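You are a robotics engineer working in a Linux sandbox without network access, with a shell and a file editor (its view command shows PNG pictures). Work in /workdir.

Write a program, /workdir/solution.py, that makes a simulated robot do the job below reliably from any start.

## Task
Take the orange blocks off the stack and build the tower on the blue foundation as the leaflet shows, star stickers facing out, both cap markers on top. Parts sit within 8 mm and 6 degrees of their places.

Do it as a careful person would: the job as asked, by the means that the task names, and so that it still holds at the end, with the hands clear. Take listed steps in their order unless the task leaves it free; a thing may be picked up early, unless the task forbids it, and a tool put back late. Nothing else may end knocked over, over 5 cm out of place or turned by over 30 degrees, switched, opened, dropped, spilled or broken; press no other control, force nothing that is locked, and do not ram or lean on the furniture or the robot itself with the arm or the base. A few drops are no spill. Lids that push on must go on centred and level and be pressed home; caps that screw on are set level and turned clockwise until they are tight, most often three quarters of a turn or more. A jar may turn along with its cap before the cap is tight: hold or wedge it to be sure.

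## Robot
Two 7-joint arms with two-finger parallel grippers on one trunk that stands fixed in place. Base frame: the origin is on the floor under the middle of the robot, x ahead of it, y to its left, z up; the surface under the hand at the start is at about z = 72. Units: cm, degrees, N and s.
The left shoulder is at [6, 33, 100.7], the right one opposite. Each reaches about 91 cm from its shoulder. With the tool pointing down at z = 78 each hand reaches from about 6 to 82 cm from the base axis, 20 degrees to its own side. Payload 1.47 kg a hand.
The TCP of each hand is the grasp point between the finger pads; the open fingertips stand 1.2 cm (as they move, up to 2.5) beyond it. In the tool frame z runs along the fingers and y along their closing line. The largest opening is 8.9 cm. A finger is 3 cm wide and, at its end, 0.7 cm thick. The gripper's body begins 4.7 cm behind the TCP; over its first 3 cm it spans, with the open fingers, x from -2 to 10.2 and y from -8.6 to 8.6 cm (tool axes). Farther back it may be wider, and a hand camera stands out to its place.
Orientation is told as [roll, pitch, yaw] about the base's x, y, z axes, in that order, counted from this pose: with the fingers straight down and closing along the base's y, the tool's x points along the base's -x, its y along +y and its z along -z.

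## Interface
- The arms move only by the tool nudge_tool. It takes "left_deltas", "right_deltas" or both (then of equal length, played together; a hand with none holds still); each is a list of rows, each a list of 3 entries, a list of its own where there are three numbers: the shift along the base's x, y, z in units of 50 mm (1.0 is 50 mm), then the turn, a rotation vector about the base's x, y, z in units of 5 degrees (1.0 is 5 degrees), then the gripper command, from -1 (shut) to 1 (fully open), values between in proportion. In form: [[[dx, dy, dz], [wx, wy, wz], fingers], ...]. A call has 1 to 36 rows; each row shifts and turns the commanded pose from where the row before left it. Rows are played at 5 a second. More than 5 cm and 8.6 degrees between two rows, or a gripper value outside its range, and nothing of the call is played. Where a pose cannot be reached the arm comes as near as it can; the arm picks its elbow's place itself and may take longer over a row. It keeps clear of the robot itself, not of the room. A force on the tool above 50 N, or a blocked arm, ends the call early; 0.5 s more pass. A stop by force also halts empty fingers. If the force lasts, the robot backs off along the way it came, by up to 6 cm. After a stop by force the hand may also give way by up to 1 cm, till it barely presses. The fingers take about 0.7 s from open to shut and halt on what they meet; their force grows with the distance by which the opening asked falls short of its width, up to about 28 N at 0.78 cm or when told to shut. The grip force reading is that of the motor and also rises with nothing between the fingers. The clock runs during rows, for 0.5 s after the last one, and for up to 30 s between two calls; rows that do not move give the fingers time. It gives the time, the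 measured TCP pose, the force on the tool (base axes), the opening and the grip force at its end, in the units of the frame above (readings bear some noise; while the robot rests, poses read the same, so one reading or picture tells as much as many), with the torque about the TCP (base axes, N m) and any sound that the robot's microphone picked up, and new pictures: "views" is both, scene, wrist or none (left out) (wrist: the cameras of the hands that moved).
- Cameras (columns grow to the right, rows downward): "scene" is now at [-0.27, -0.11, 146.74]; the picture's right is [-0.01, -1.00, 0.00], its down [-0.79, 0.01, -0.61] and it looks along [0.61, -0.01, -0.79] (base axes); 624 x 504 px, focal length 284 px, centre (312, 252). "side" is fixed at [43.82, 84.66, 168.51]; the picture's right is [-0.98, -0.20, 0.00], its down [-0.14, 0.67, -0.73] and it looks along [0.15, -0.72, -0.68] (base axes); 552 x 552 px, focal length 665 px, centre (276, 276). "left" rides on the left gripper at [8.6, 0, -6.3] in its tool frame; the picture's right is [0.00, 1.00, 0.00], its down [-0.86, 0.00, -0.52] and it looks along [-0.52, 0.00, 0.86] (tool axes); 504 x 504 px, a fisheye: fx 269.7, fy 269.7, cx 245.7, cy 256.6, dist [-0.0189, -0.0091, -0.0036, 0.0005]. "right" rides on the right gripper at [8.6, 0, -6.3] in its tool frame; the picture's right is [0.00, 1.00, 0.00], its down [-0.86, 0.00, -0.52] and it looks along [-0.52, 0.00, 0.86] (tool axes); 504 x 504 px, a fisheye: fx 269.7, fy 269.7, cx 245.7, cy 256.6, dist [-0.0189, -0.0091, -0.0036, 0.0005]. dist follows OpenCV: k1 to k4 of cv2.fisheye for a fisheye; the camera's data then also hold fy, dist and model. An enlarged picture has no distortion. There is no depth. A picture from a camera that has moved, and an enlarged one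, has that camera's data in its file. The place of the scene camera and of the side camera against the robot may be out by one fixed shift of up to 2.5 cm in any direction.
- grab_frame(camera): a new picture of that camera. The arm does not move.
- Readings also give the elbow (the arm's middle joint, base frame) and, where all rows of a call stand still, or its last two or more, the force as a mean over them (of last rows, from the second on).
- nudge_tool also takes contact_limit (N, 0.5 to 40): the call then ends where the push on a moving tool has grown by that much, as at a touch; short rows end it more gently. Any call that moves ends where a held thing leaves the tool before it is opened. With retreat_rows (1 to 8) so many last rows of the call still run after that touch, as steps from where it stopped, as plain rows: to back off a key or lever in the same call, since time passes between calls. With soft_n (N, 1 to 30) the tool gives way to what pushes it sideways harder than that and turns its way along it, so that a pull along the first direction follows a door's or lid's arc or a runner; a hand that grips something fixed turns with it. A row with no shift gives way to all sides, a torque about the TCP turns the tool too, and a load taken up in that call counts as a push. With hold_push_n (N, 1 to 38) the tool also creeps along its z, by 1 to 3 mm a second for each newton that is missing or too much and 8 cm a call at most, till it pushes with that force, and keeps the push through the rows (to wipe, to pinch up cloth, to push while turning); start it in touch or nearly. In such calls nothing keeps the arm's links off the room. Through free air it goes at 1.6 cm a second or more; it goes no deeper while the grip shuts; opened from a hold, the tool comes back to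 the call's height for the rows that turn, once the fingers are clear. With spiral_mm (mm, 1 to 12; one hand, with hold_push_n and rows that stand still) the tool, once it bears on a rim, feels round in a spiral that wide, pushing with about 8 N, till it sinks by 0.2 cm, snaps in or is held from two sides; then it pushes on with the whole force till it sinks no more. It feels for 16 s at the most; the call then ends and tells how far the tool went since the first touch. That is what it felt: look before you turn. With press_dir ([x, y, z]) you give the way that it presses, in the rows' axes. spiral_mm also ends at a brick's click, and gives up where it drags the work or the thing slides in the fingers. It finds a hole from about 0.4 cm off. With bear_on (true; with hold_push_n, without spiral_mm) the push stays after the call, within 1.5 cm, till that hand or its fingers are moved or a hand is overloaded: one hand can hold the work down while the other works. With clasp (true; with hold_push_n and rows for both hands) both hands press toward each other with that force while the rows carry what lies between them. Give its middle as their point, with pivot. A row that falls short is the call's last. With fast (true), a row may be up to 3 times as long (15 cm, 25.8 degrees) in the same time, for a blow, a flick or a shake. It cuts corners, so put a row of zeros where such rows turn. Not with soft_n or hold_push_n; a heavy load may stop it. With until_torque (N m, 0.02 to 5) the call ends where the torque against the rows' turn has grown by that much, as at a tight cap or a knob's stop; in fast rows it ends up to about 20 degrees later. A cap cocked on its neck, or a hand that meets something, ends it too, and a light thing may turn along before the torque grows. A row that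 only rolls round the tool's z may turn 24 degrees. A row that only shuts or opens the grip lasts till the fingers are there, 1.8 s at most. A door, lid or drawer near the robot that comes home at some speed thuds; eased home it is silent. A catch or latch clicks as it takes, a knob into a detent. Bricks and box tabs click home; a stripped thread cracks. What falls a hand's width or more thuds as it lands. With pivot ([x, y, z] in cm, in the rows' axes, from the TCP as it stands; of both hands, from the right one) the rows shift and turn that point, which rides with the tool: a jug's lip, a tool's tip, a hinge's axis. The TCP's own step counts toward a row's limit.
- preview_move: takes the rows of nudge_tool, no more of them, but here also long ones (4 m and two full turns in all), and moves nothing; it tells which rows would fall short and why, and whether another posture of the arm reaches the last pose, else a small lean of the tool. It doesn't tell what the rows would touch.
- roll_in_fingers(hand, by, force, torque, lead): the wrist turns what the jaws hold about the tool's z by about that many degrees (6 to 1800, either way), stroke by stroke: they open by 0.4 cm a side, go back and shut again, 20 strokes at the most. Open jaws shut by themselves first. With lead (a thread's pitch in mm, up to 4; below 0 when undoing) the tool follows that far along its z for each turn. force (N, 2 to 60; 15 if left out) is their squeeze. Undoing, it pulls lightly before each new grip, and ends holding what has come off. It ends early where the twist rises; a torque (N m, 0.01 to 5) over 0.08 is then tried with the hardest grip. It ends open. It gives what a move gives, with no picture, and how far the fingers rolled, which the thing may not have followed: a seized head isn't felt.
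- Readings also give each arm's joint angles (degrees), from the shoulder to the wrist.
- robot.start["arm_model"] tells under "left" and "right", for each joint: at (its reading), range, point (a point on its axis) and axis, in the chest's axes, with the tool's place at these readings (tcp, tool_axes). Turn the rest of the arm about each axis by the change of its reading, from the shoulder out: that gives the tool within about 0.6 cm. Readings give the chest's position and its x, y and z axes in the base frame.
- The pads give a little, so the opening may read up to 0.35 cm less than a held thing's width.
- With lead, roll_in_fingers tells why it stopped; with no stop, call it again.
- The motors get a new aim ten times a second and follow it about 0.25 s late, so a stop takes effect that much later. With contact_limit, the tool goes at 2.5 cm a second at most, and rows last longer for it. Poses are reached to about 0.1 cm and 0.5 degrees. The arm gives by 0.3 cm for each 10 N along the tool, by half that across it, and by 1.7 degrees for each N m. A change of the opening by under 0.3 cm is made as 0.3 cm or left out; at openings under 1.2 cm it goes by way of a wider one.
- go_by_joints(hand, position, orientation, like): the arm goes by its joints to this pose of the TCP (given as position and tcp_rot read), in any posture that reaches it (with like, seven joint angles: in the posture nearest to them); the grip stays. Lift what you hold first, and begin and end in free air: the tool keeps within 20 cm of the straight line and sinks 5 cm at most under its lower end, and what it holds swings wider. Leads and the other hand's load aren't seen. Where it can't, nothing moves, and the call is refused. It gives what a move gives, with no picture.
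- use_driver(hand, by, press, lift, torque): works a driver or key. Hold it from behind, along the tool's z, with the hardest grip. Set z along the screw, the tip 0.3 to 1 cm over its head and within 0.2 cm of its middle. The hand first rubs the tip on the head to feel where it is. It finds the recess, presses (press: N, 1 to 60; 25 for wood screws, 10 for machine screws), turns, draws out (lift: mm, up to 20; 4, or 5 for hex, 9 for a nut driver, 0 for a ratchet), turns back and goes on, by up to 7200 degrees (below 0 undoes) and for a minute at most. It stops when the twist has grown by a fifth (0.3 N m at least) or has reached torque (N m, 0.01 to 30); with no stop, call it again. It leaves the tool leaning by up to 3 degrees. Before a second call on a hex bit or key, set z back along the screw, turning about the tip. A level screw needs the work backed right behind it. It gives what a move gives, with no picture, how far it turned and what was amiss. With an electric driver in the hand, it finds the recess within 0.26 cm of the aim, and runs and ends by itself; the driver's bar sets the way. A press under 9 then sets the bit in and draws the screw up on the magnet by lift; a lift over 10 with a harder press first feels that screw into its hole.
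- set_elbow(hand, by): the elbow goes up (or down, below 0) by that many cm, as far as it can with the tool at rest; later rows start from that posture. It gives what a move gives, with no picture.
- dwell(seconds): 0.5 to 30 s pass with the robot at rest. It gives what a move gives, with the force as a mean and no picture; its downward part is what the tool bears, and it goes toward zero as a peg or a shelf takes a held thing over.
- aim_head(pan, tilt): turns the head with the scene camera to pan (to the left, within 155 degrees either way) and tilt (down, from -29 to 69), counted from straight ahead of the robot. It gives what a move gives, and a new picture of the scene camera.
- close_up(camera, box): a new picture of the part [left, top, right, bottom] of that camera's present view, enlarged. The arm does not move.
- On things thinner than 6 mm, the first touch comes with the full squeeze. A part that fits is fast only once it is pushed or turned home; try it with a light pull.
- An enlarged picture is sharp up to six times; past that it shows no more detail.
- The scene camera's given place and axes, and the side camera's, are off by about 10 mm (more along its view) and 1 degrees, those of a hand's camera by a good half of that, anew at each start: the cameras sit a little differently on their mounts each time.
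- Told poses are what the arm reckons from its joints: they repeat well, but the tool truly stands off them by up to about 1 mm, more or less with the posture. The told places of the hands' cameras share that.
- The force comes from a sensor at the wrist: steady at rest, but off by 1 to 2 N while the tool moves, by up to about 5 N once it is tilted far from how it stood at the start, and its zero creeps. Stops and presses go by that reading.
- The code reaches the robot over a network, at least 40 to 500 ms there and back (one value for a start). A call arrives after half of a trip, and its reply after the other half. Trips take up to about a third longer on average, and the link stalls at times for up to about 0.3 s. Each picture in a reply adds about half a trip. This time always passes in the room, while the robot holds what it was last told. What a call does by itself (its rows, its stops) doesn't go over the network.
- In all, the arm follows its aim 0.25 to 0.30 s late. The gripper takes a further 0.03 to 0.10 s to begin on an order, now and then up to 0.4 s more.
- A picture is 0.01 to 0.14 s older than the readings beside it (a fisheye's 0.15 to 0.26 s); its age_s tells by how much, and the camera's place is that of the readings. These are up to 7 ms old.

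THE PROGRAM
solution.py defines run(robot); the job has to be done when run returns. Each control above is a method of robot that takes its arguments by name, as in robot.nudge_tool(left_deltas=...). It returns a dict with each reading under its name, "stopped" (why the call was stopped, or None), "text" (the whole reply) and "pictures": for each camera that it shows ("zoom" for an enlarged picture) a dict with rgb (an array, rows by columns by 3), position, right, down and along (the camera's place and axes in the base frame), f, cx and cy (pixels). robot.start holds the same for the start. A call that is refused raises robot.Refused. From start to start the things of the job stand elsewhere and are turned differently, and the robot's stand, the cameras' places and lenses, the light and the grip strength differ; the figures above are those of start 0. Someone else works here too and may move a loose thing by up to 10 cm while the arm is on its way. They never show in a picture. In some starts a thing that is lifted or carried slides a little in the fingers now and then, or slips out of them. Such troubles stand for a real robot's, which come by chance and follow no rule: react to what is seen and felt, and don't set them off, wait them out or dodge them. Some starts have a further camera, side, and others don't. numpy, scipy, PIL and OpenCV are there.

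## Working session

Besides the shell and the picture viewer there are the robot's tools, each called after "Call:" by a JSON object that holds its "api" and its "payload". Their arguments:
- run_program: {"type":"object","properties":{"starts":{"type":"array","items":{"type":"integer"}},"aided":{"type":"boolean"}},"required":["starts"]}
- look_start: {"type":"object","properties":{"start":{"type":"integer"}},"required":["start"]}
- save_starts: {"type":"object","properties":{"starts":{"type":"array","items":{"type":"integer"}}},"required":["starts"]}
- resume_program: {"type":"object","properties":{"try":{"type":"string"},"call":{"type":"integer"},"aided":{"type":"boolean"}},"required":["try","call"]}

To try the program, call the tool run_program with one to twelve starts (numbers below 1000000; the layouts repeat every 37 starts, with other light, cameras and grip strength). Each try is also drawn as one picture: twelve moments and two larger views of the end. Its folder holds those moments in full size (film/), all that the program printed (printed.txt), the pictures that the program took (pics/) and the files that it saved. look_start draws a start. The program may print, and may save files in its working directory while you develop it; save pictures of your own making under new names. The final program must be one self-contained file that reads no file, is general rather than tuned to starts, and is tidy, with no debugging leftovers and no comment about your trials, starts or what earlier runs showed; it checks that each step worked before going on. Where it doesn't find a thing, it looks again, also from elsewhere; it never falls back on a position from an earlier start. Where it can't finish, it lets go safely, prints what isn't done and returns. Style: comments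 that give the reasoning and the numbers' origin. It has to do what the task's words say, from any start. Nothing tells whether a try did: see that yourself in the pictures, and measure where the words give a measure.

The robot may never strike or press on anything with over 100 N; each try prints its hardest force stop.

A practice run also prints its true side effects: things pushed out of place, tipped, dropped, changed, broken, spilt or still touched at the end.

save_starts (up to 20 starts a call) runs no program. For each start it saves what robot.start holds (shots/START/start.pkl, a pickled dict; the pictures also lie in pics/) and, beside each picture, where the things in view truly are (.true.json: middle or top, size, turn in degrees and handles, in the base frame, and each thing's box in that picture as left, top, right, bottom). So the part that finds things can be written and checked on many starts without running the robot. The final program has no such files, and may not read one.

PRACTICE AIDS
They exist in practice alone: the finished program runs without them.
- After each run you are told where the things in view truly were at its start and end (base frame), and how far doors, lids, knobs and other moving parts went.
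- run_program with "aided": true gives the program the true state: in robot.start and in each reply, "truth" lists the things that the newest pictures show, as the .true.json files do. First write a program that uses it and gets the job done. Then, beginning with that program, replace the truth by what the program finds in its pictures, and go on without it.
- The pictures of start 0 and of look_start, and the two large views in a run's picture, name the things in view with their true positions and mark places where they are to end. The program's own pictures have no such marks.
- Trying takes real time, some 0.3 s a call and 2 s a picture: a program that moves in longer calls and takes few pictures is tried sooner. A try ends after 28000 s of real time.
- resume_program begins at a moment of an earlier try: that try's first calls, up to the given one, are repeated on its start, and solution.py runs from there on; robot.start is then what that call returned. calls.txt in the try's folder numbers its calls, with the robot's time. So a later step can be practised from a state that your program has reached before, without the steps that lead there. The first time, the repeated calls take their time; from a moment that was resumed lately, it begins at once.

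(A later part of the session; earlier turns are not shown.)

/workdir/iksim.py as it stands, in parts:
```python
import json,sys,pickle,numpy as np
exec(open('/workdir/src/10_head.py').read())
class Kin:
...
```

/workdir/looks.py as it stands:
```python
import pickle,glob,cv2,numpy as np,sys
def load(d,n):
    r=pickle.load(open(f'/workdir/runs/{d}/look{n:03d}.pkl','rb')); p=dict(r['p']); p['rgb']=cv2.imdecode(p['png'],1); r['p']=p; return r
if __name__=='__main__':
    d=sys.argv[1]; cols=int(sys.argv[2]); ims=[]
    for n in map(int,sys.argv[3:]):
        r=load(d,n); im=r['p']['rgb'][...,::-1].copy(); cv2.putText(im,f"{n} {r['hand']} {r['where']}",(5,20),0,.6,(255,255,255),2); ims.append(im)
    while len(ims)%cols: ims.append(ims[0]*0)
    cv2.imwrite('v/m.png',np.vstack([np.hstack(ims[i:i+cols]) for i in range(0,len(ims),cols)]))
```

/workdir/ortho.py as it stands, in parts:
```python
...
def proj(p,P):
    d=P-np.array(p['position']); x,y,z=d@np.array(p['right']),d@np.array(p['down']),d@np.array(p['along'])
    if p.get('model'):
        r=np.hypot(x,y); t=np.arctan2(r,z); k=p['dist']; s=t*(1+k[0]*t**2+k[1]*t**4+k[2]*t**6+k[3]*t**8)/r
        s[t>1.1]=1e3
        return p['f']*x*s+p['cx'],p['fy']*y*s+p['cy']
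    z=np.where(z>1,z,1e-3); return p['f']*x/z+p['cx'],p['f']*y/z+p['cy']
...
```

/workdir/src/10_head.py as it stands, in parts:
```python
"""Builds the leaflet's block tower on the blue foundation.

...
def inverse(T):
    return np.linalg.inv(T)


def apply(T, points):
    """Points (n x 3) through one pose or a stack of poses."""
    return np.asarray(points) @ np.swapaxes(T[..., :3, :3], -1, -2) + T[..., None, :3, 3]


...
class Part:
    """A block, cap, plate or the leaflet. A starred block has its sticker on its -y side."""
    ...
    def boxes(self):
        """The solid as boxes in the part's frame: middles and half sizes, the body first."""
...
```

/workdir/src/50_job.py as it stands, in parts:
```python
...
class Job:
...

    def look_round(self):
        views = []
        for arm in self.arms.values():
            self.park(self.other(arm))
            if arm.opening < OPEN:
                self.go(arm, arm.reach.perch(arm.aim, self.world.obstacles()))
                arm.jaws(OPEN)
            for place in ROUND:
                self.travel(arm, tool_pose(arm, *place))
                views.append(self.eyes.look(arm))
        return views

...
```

View /workdir/v/m.png

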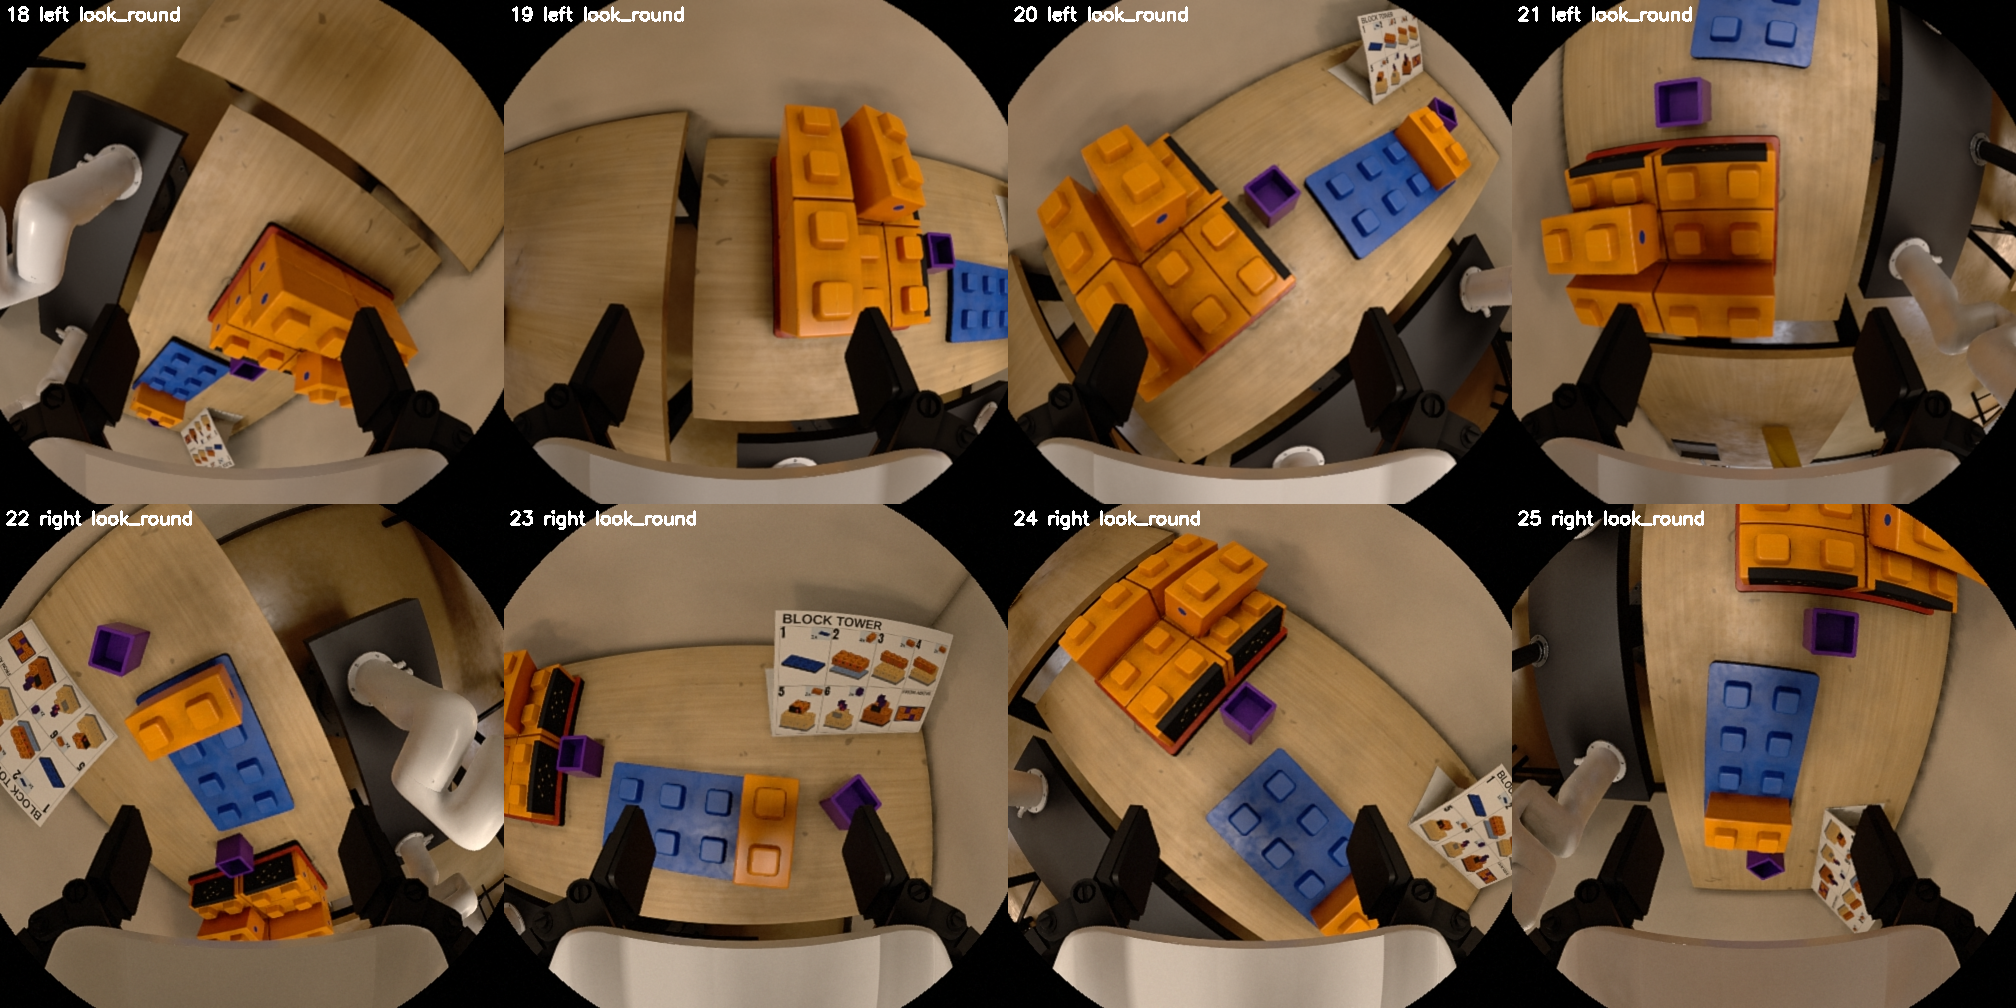

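```bash
cd /workdir && cat > /tmp/col.py <<'E'
import sys,glob; sys.path.insert(0,'/workdir')
from looks import *
from ortho import proj
exec(open('/workdir/src/10_head.py').read())
out=[]
runs=sorted(glob.glob('/workdir/runs/01[35]_start*'))
for d in runs:
    d=d.split('/')[-1]; row=[]
    for n in ((3,7) if d.startswith('013') else (4,9)):
        r=load(d,n); p=r['p']; im=cv2.resize(p['rgb'][...,::-1],(252,252),interpolation=cv2.INTER_AREA); cv2.putText(im,d[9:],(3,15),0,.5,(255,255,255)); row.append(im)
    out.append(np.hstack(row))
cv2.imwrite('/workdir/v/m.png',np.vstack([np.hstack(out[i:i+4]) for i in range(0,24,4)]))
print({k:v for k,v in p.items() if k not in('rgb','png')})
E
python3 /tmp/col.py
```

```text
{'position': array([ 45.92, -14.39, 134.23]), 'right': array([ 0.64  , -0.7684,  0.0025]), 'down': array([-0.7584, -0.6321, -0.1594]), 'along': array([ 0.124 ,  0.1002, -0.9872]), 'f': 269.7, 'cx': 245.7, 'cy': 256.6, 'fy': 269.7, 'dist': array([-0.0189, -0.0091, -0.0036,  0.0005]), 'model': 'fisheye', 'age_s': 0.214}
```

View /workdir/v/m.png

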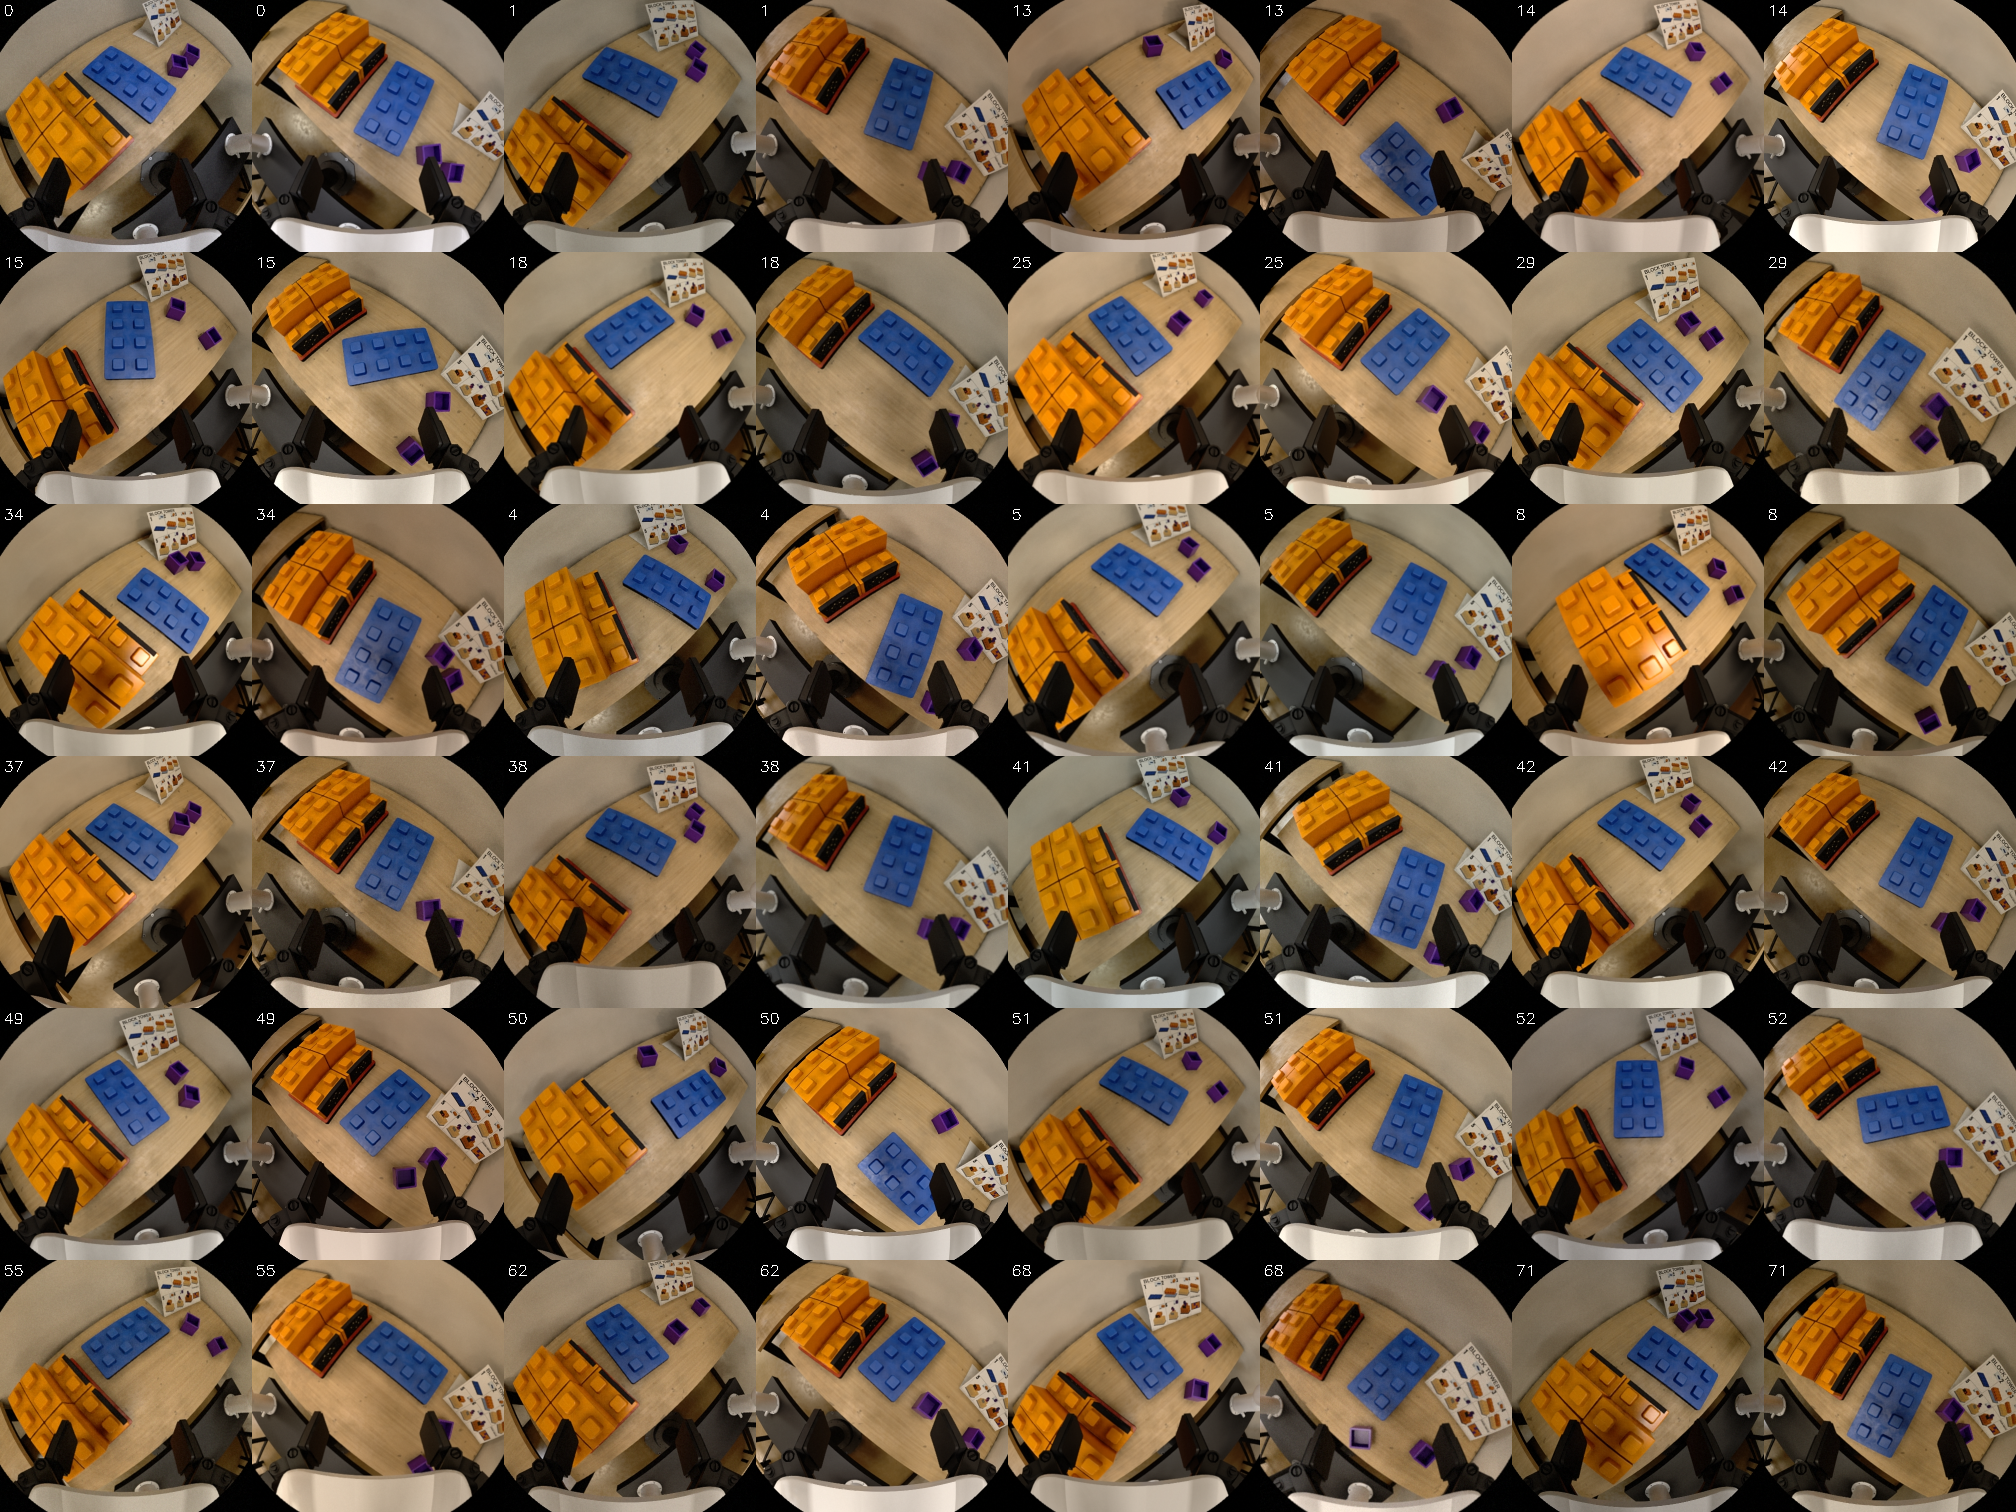

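```bash
cd /workdir && cat > /tmp/col2.py <<'E'
import sys,glob; sys.path.insert(0,'/workdir')
from looks import *
exec(open('/workdir/src/10_head.py').read())
def rays(p,step=3):
    v,u=np.mgrid[0:504:step,0:504:step]; x=(u-p['cx'])/p['f']; y=(v-p['cy'])/p['fy']; r=np.hypot(x,y)+1e-9
    t=np.linspace(0,1.5,200); k=p['dist']; th=np.interp(r,t*(1+k[0]*t**2+k[1]*t**4+k[2]*t**6+k[3]*t**8),t)
    d=np.dstack([x/r*np.sin(th),y/r*np.sin(th),np.cos(th)]); return d@np.array([p['right'],p['down'],p['along']]),u,v,r
def labels(r):
    p=r['p']; d,u,v,rad=rays(p); o=p['position']; depth=np.where(d[...,2]<0,(72-o[2])/d[...,2],1e3); P=o+d*depth[...,None]
    lab=np.where((P[...,0]>40)&(P[...,0]<85)&(abs(P[...,1]+5)<62),1,0)
    for k,T,st in r['parts']:
        q=Part(k,T); I=inverse(T); oo=apply(I,[o])[0]; dd=d@I[:3,:3].T
        for m,h in zip(*q.boxes()):
            a=(m-h-oo)/dd; b=(m+h-oo)/dd; t0=np.minimum(a,b).max(-1); t1=np.maximum(a,b).min(-1); hit=(t0<t1)&(t0>0)&(t0<depth)
            depth=np.where(hit,t0,depth); lab[hit]={'block':0 if st else 2,'foundation':3,'stack':4,'cap':5,'leaflet':0}[k]
    lab[(v>295)|(rad>1.0)]=0
    return lab,cv2.blur(p['rgb'],(3,3))[v,u]
D={k:[] for k in range(1,6)}
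for d in sorted(glob.glob('/workdir/runs/015_start*')):
    d=d.split('/')[-1]; N=len(glob.glob(f'/workdir/runs/{d}/look*'))
    for n in range(11,N,2):
        r=load(d,n)
        if r['where']=='put' and any(a['load'] is not None for a in r['arms'].values()): continue
        if r['where']=='look_round' and n<N-10: continue
        lab,c=labels(r)
        for k in D: D[k].append(c[cv2.erode((lab==k).astype('u1'),np.ones((9,9) if k<5 else (7,7)))>0])
import matplotlib; matplotlib.use('Agg'); import matplotlib.pyplot as plt
f,ax=plt.subplots(2,5,figsize=(20,9))
for k in D:
    c=np.vstack(D[k]).astype(float)+1; s=c.sum(1)
    hsv=cv2.cvtColor((c-1).astype('u1')[None],cv2.COLOR_RGB2HSV_FULL)[0].astype(float)
    ax[0,k-1].hist2d((hsv[:,0]*360/256+60)%360-60,hsv[:,1]/255,bins=(120,50),range=((-60,300),(0,1)) if k in(3,5) else ((-20,70),(0,1)),norm='log'); ax[0,k-1].set_title(['wood','orange','blue','red','purple'][k-1])
    ax[1,k-1].hist2d(hsv[:,2],hsv[:,1]/255,bins=(64,50),range=((0,256),(0,1)),norm='log')
plt.tight_layout(); plt.savefig('/workdir/v/m.png',dpi=90)
E
python3 /tmp/col2.py
```

```text
Traceback (most recent call last):
  File "/tmp/col2.py", line 27, in <module>
    import matplotlib; matplotlib.use('Agg'); import matplotlib.pyplot as plt
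    ^^^^^^^^^^^^^^^^^
ModuleNotFoundError: No module named 'matplotlib'
```

View /workdir/v/m.png

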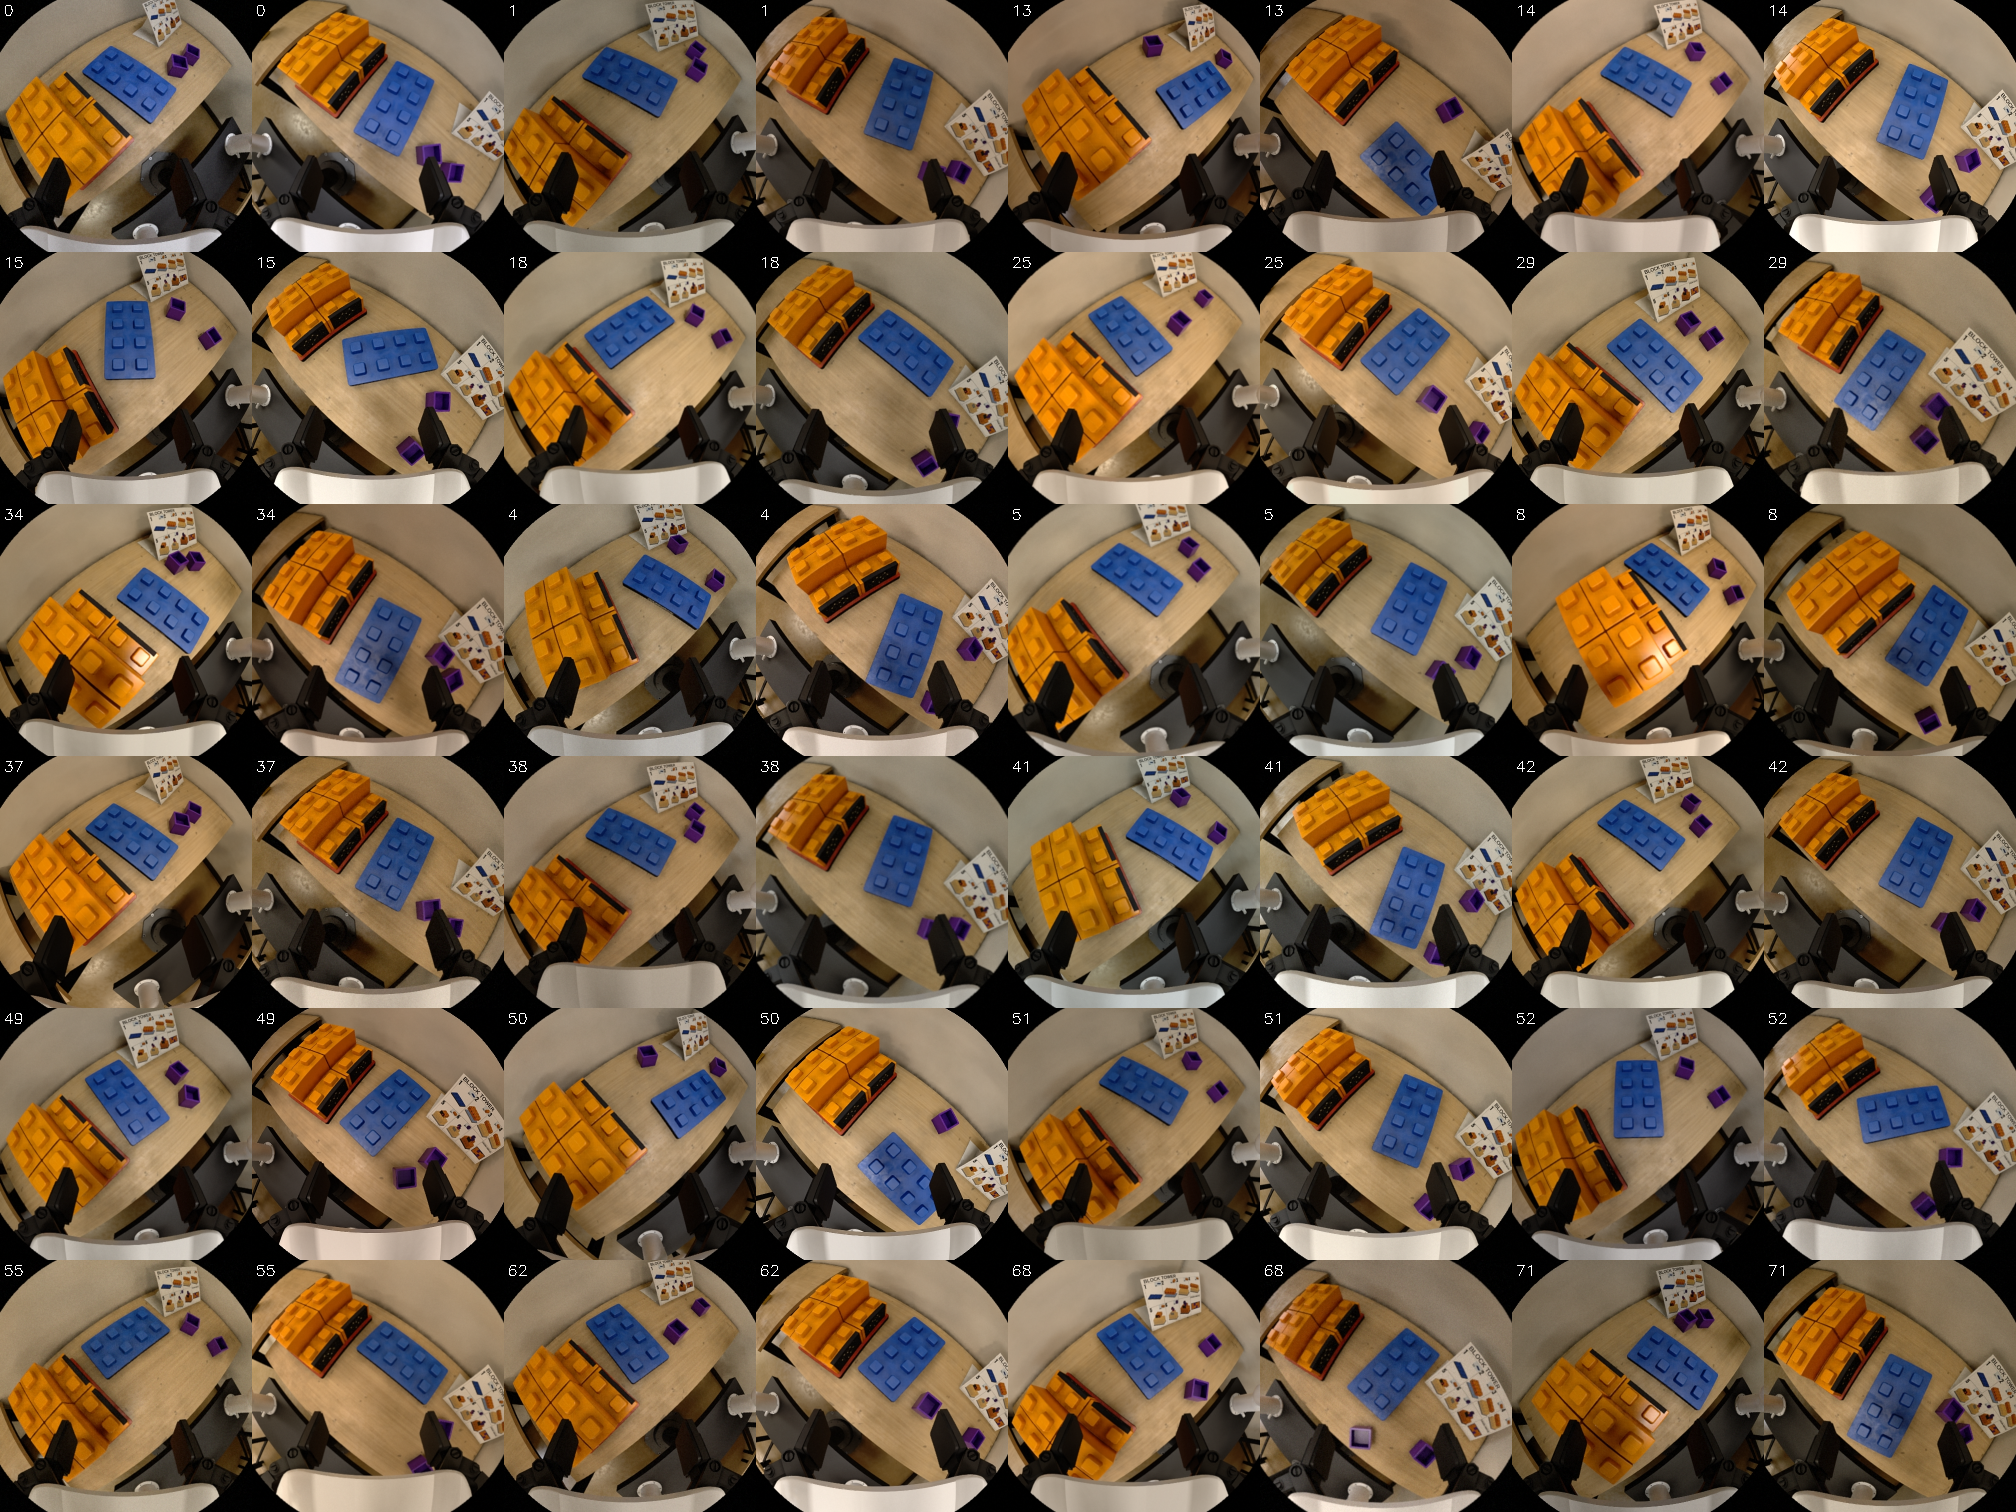

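```bash
cd /workdir && python3 - <<'E'
s=open('/tmp/col2.py').read(); s=s[:s.index('import matplotlib')]
s+='''
pickle.dump({k:np.vstack(D[k]) for k in D},open('/tmp/cols.pkl','wb'))
rows=[[],[]]
for k in D:
    c=np.vstack(D[k]); hsv=cv2.cvtColor(c[None],cv2.COLOR_RGB2HSV_FULL)[0].astype(float); H=(hsv[:,0]*360/256+60)%360-60; S=hsv[:,1]/255; V=hsv[:,2]
    for j,(a,rg,st) in enumerate(((H,(-60,300) if k in(3,5) else (-20,70),60 if k in (3,5) else 10),(V,(0,256),50))):
        h=np.histogram2d(S,a,bins=(50,64),range=((0,1),rg))[0][::-1]; im=cv2.applyColorMap(cv2.resize((np.log1p(h)/np.log1p(h.max())*255).astype('u1'),(320,250),interpolation=0),cv2.COLORMAP_JET)
        for x in range(rg[0],rg[1],st): cv2.putText(im,'|'+str(x),(int((x-rg[0])/(rg[1]-rg[0])*320),245),0,.35,(255,255,255))
        for y in (.2,.4,.6,.8): cv2.putText(im,'_'+str(y),(0,int(250*(1-y))),0,.35,(255,255,255))
        cv2.putText(im,['wood','orange','blue','red','purple'][k-1],(250,215),0,.5,(255,255,255)); rows[j].append(im)
cv2.imwrite('/workdir/v/m.png',np.vstack([np.hstack(r) for r in rows]))
'''
open('/tmp/col2.py','w').write(s)
E
python3 /tmp/col2.py
```

```text
(no output)
```

View /workdir/v/m.png

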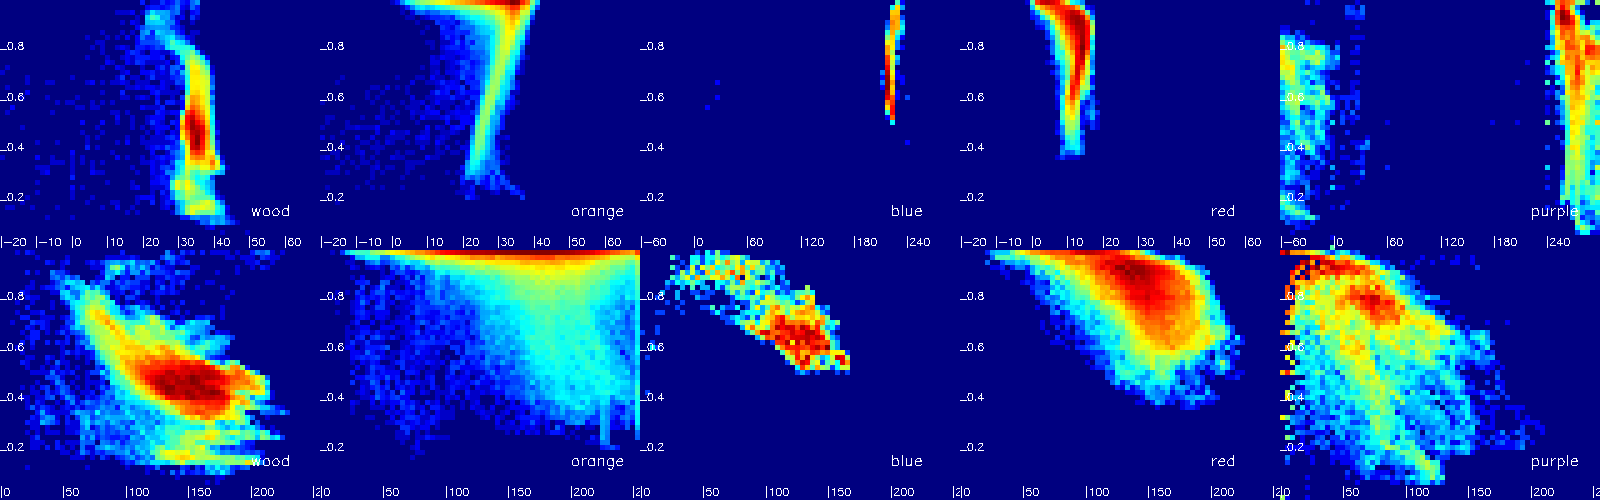

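```bash
cd /workdir && python3 - <<'E'
from looks import *
def crop(d,n,x,y,w=168):
    im=load(d,n)['p']['rgb'][y:y+w,x:x+w,::-1]; im=(255*(im/255)**0.7).astype('u1'); return cv2.resize(im,(504,504),interpolation=cv2.INTER_CUBIC)
a=[crop('013_start8',9,160,330),crop('013_start8',30,190,0),crop('013_start8',41,200,250),crop('013_start8',32,160,250),
   crop('013_start13',25,200,130),crop('013_start13',25,290,0),crop('013_start8',10,0,270),crop('015_start68',48,180,90)]
cv2.imwrite('v/m.png',np.vstack([np.hstack(a[:4]),np.hstack(a[4:])]))
E
ls runs/00*/pics | head -80 | tr '\n' ' '
```

```text
runs/003_start24/pics: 000_left.json 000_left.png 000_right.json 000_right.png 000_scene.json 000_scene.png 000_side.json 000_side.png 001_zoom.json 001_zoom.png  runs/004_start24/pics: 000_left.json 000_left.png 000_right.json 000_right.png 000_scene.json 000_scene.png 000_side.json 000_side.png 001_zoom.json 001_zoom.png 002_zoom.json 002_zoom.png 003_zoom.json 003_zoom.png 004_zoom.json 004_zoom.png 005_zoom.json 005_zoom.png 006_zoom.json 006_zoom.png  runs/005_start24/pics: 000_left.json 000_left.png 000_right.json 000_right.png 000_scene.json 000_scene.png 000_side.json 000_side.png 003_left.json 003_left.png 004_zoom.json 004_zoom.png 007_left.json 007_left.png 010_left.json 010_left.png 014_left.json 014_left.png 017_left.json 017_left.png 021_left.json 021_left.png 025_right.json 025_right.png  runs/006_start24/pics: 000_left.json 000_left.png 000_right.json 000_right.png 000_scene.json 000_scene.png 000_side.json 000_side.png 010_left.json 010_left.png 017_left.json 017_left.png 029_left.json 029_left.png 036_left.json 036_left.png 048_left.json 048_left.png 055_left.json 
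```

View /workdir/v/m.png

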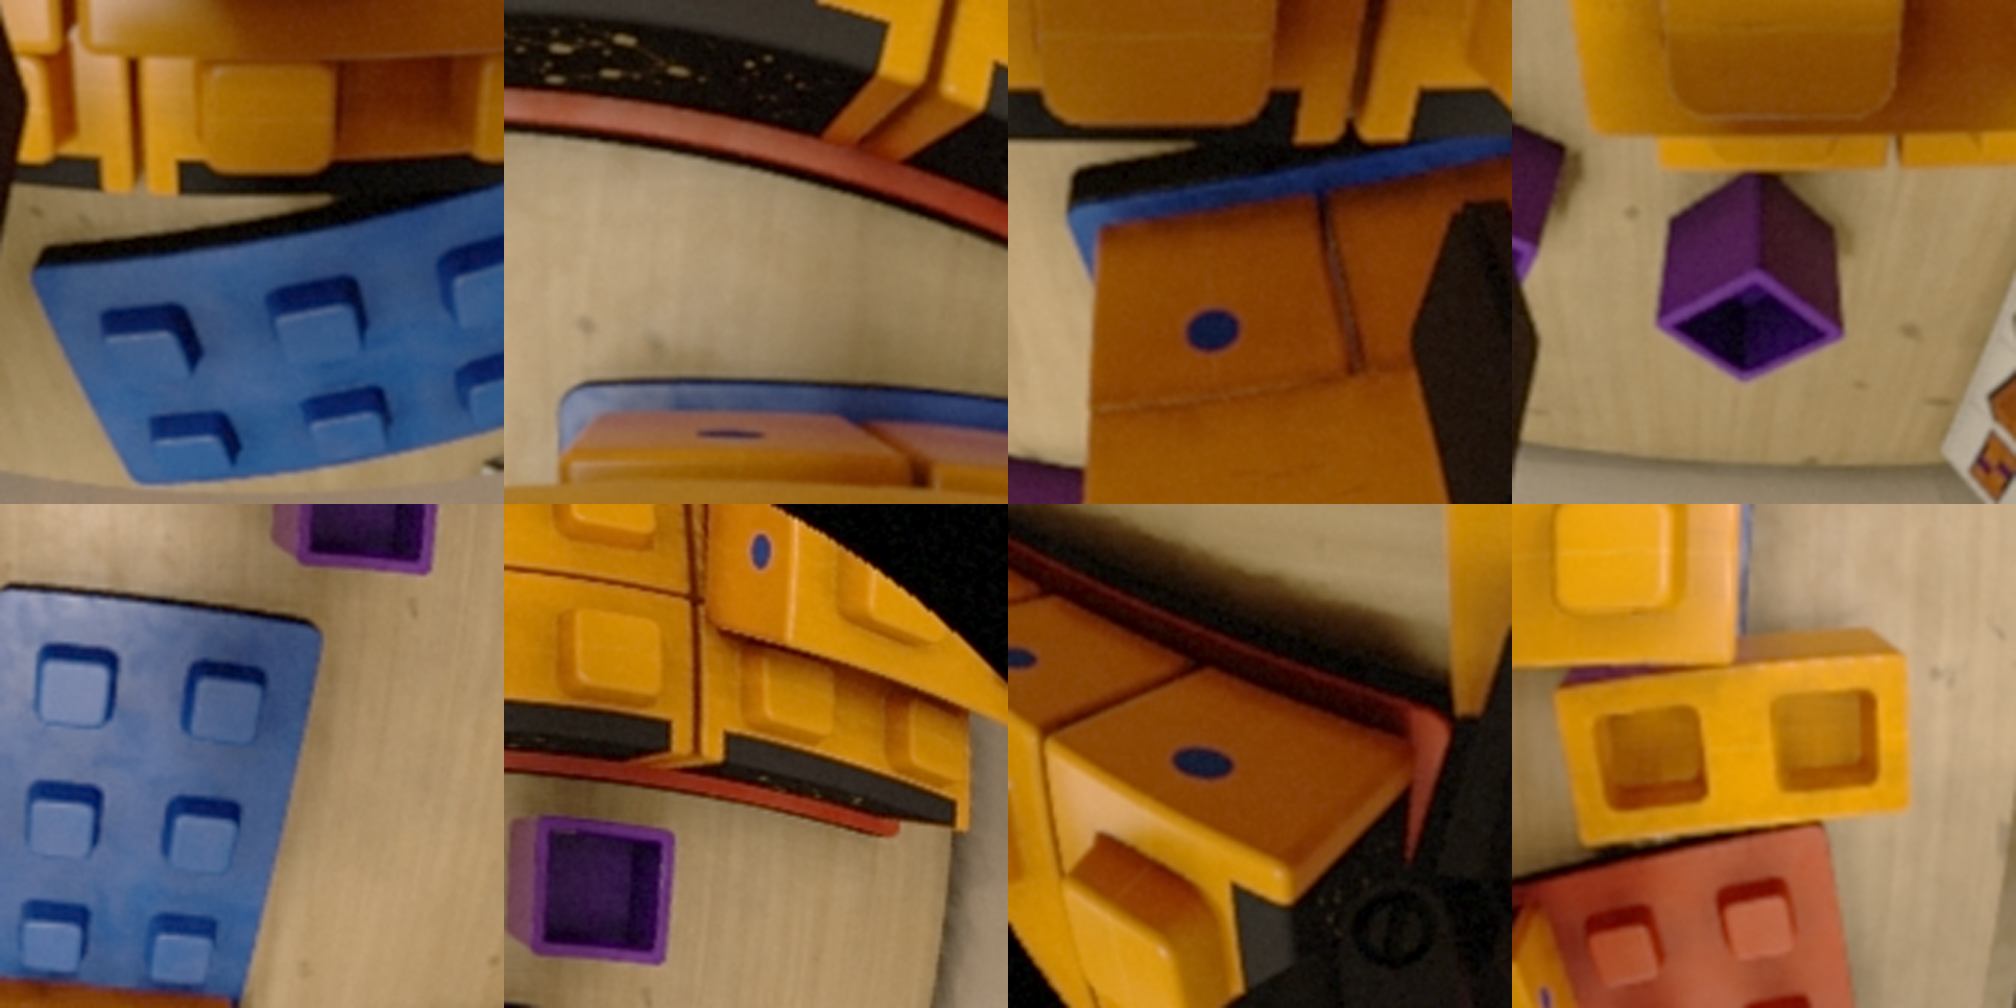

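```bash
cd /workdir && python3 - <<'E'
from looks import *
from ortho import proj
ims=[]
for d,n in (('015_start71',8),('015_start71',6),('013_start34',6),('013_start34',3)):
    p=load(d,n)['p']
    s,y=np.meshgrid(np.arange(31,-3,-.07),np.arange(25,-25,-.07),indexing='ij'); L=np.hypot(9.65,26.5)
    P=np.dstack([80.6-9.65+s*9.65/L,-54+y,72+s*26.5/L]); u,v=proj(p,P); im=cv2.remap(p['rgb'],u.astype('f'),v.astype('f'),cv2.INTER_CUBIC)[...,::-1].copy()
    for a in range(-20,21,5): cv2.putText(im,'|'+str(a),(int((25-a)/.07),12),0,.4,(0,0,255))
    for a in range(0,31,5): cv2.putText(im,'_'+str(a),(0,int((31-a)/.07)),0,.4,(0,0,255))
    ims.append(im)
cv2.imwrite('v/m.png',np.vstack([np.hstack(ims[:2]),np.hstack(ims[2:])]))
E
```

```text
(no output)
```

View /workdir/v/m.png

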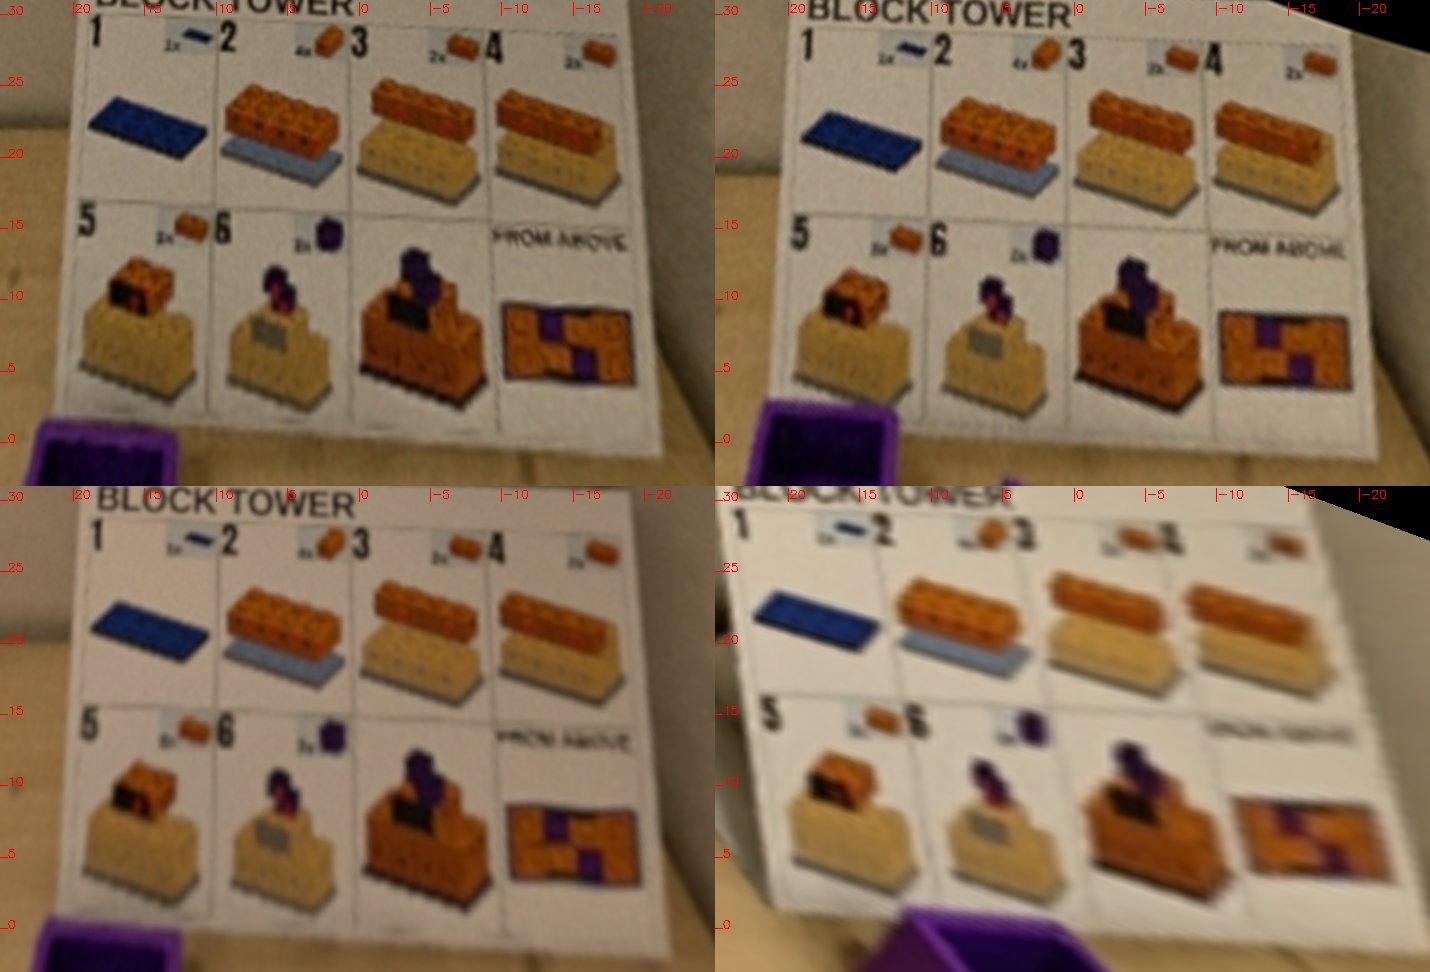

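```bash
cd /workdir && grep -h -A22 leaflet shots/34/pics/*.true.json | tr -d ' \n' | cut -c1-400; echo; cat > /tmp/leaf.py <<'E'
import sys; sys.path.insert(0,'/workdir')
from looks import *
from ortho import proj
from scipy.optimize import minimize
def face(a,s,y):
    x0,yaw,t=a; yaw=np.radians(yaw); t=np.radians(t); X=s*np.sin(t)
    return np.dstack([x0+X*np.cos(yaw)-y*np.sin(yaw),-54+X*np.sin(yaw)+y*np.cos(yaw),72+s*np.cos(t)])
def rect(p,P):
    u,v=proj(p,P); return cv2.remap(p['rgb'],u.astype('f'),v.astype('f'),cv2.INTER_LINEAR)
ims=[]
for d,ns in (('015_start71',(4,6,7,8)),('013_start34',(3,6,5))):
    ps=[load(d,n)['p'] for n in ns]; s,y=np.meshgrid(np.arange(25,4,-.25),np.arange(16,-16,-.25),indexing='ij')
    def cost(a):
        I=[cv2.GaussianBlur(rect(p,face(a,s,y)).astype('f'),(0,0),3) for p in ps]; I=[(i-i.mean((0,1)))/i.std() for i in I]; return np.var(I,0).mean()
    r=minimize(cost,[71,-5,25],method='Nelder-Mead',options=dict(initial_simplex=[[71,-5,25],[73,-5,25],[71,0,25],[71,-5,32]])); print(r.x,r.fun)
    s,y=np.meshgrid(np.arange(33,-3,-.07),np.arange(25,-25,-.07),indexing='ij')
    im=np.mean([rect(p,face(r.x,s,y)) for p in ps[:3]],0).astype('u1')[...,::-1].copy()
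    for a in range(-20,21,5): cv2.putText(im,'|'+str(a),(int((25-a)/.07),12),0,.4,(0,0,255))
    for a in range(0,31,5): cv2.putText(im,'_'+str(a),(0,int((33-a)/.07)),0,.4,(0,0,255))
    ims.append(im)
cv2.imwrite('/workdir/v/m.png',np.hstack(ims))
E
python3 /tmp/leaf.py
```

```text
{"time_s":0.0,"things":[{"name":"foundationplate","centre":[48.7,-14.5,74.8],"size":[43.7,23.0,5.5],"yaw":-167.0,"tilt":0,"foot_top_z":[72.0,77.5],"box":[-45,141,17,295]},{"name":"practiceblock","centre":[44.0,22.0,91.5],"size":[10.1,20.3,12.7],"yaw":-79.0,"tilt":0,"foot_top_z":[85.2,97.9],"box":[-26,188,54,321]},{"name":"practiceblock","centre":[64.5,25.4,91.5],"size":[10.1,20.3,12.7],"yaw":-79.0

[71.58681787 -1.2915748  29.28795689] 0.035252347588539124
[68.66604184 -3.80270922 30.28792238] 0.02080880105495453
```

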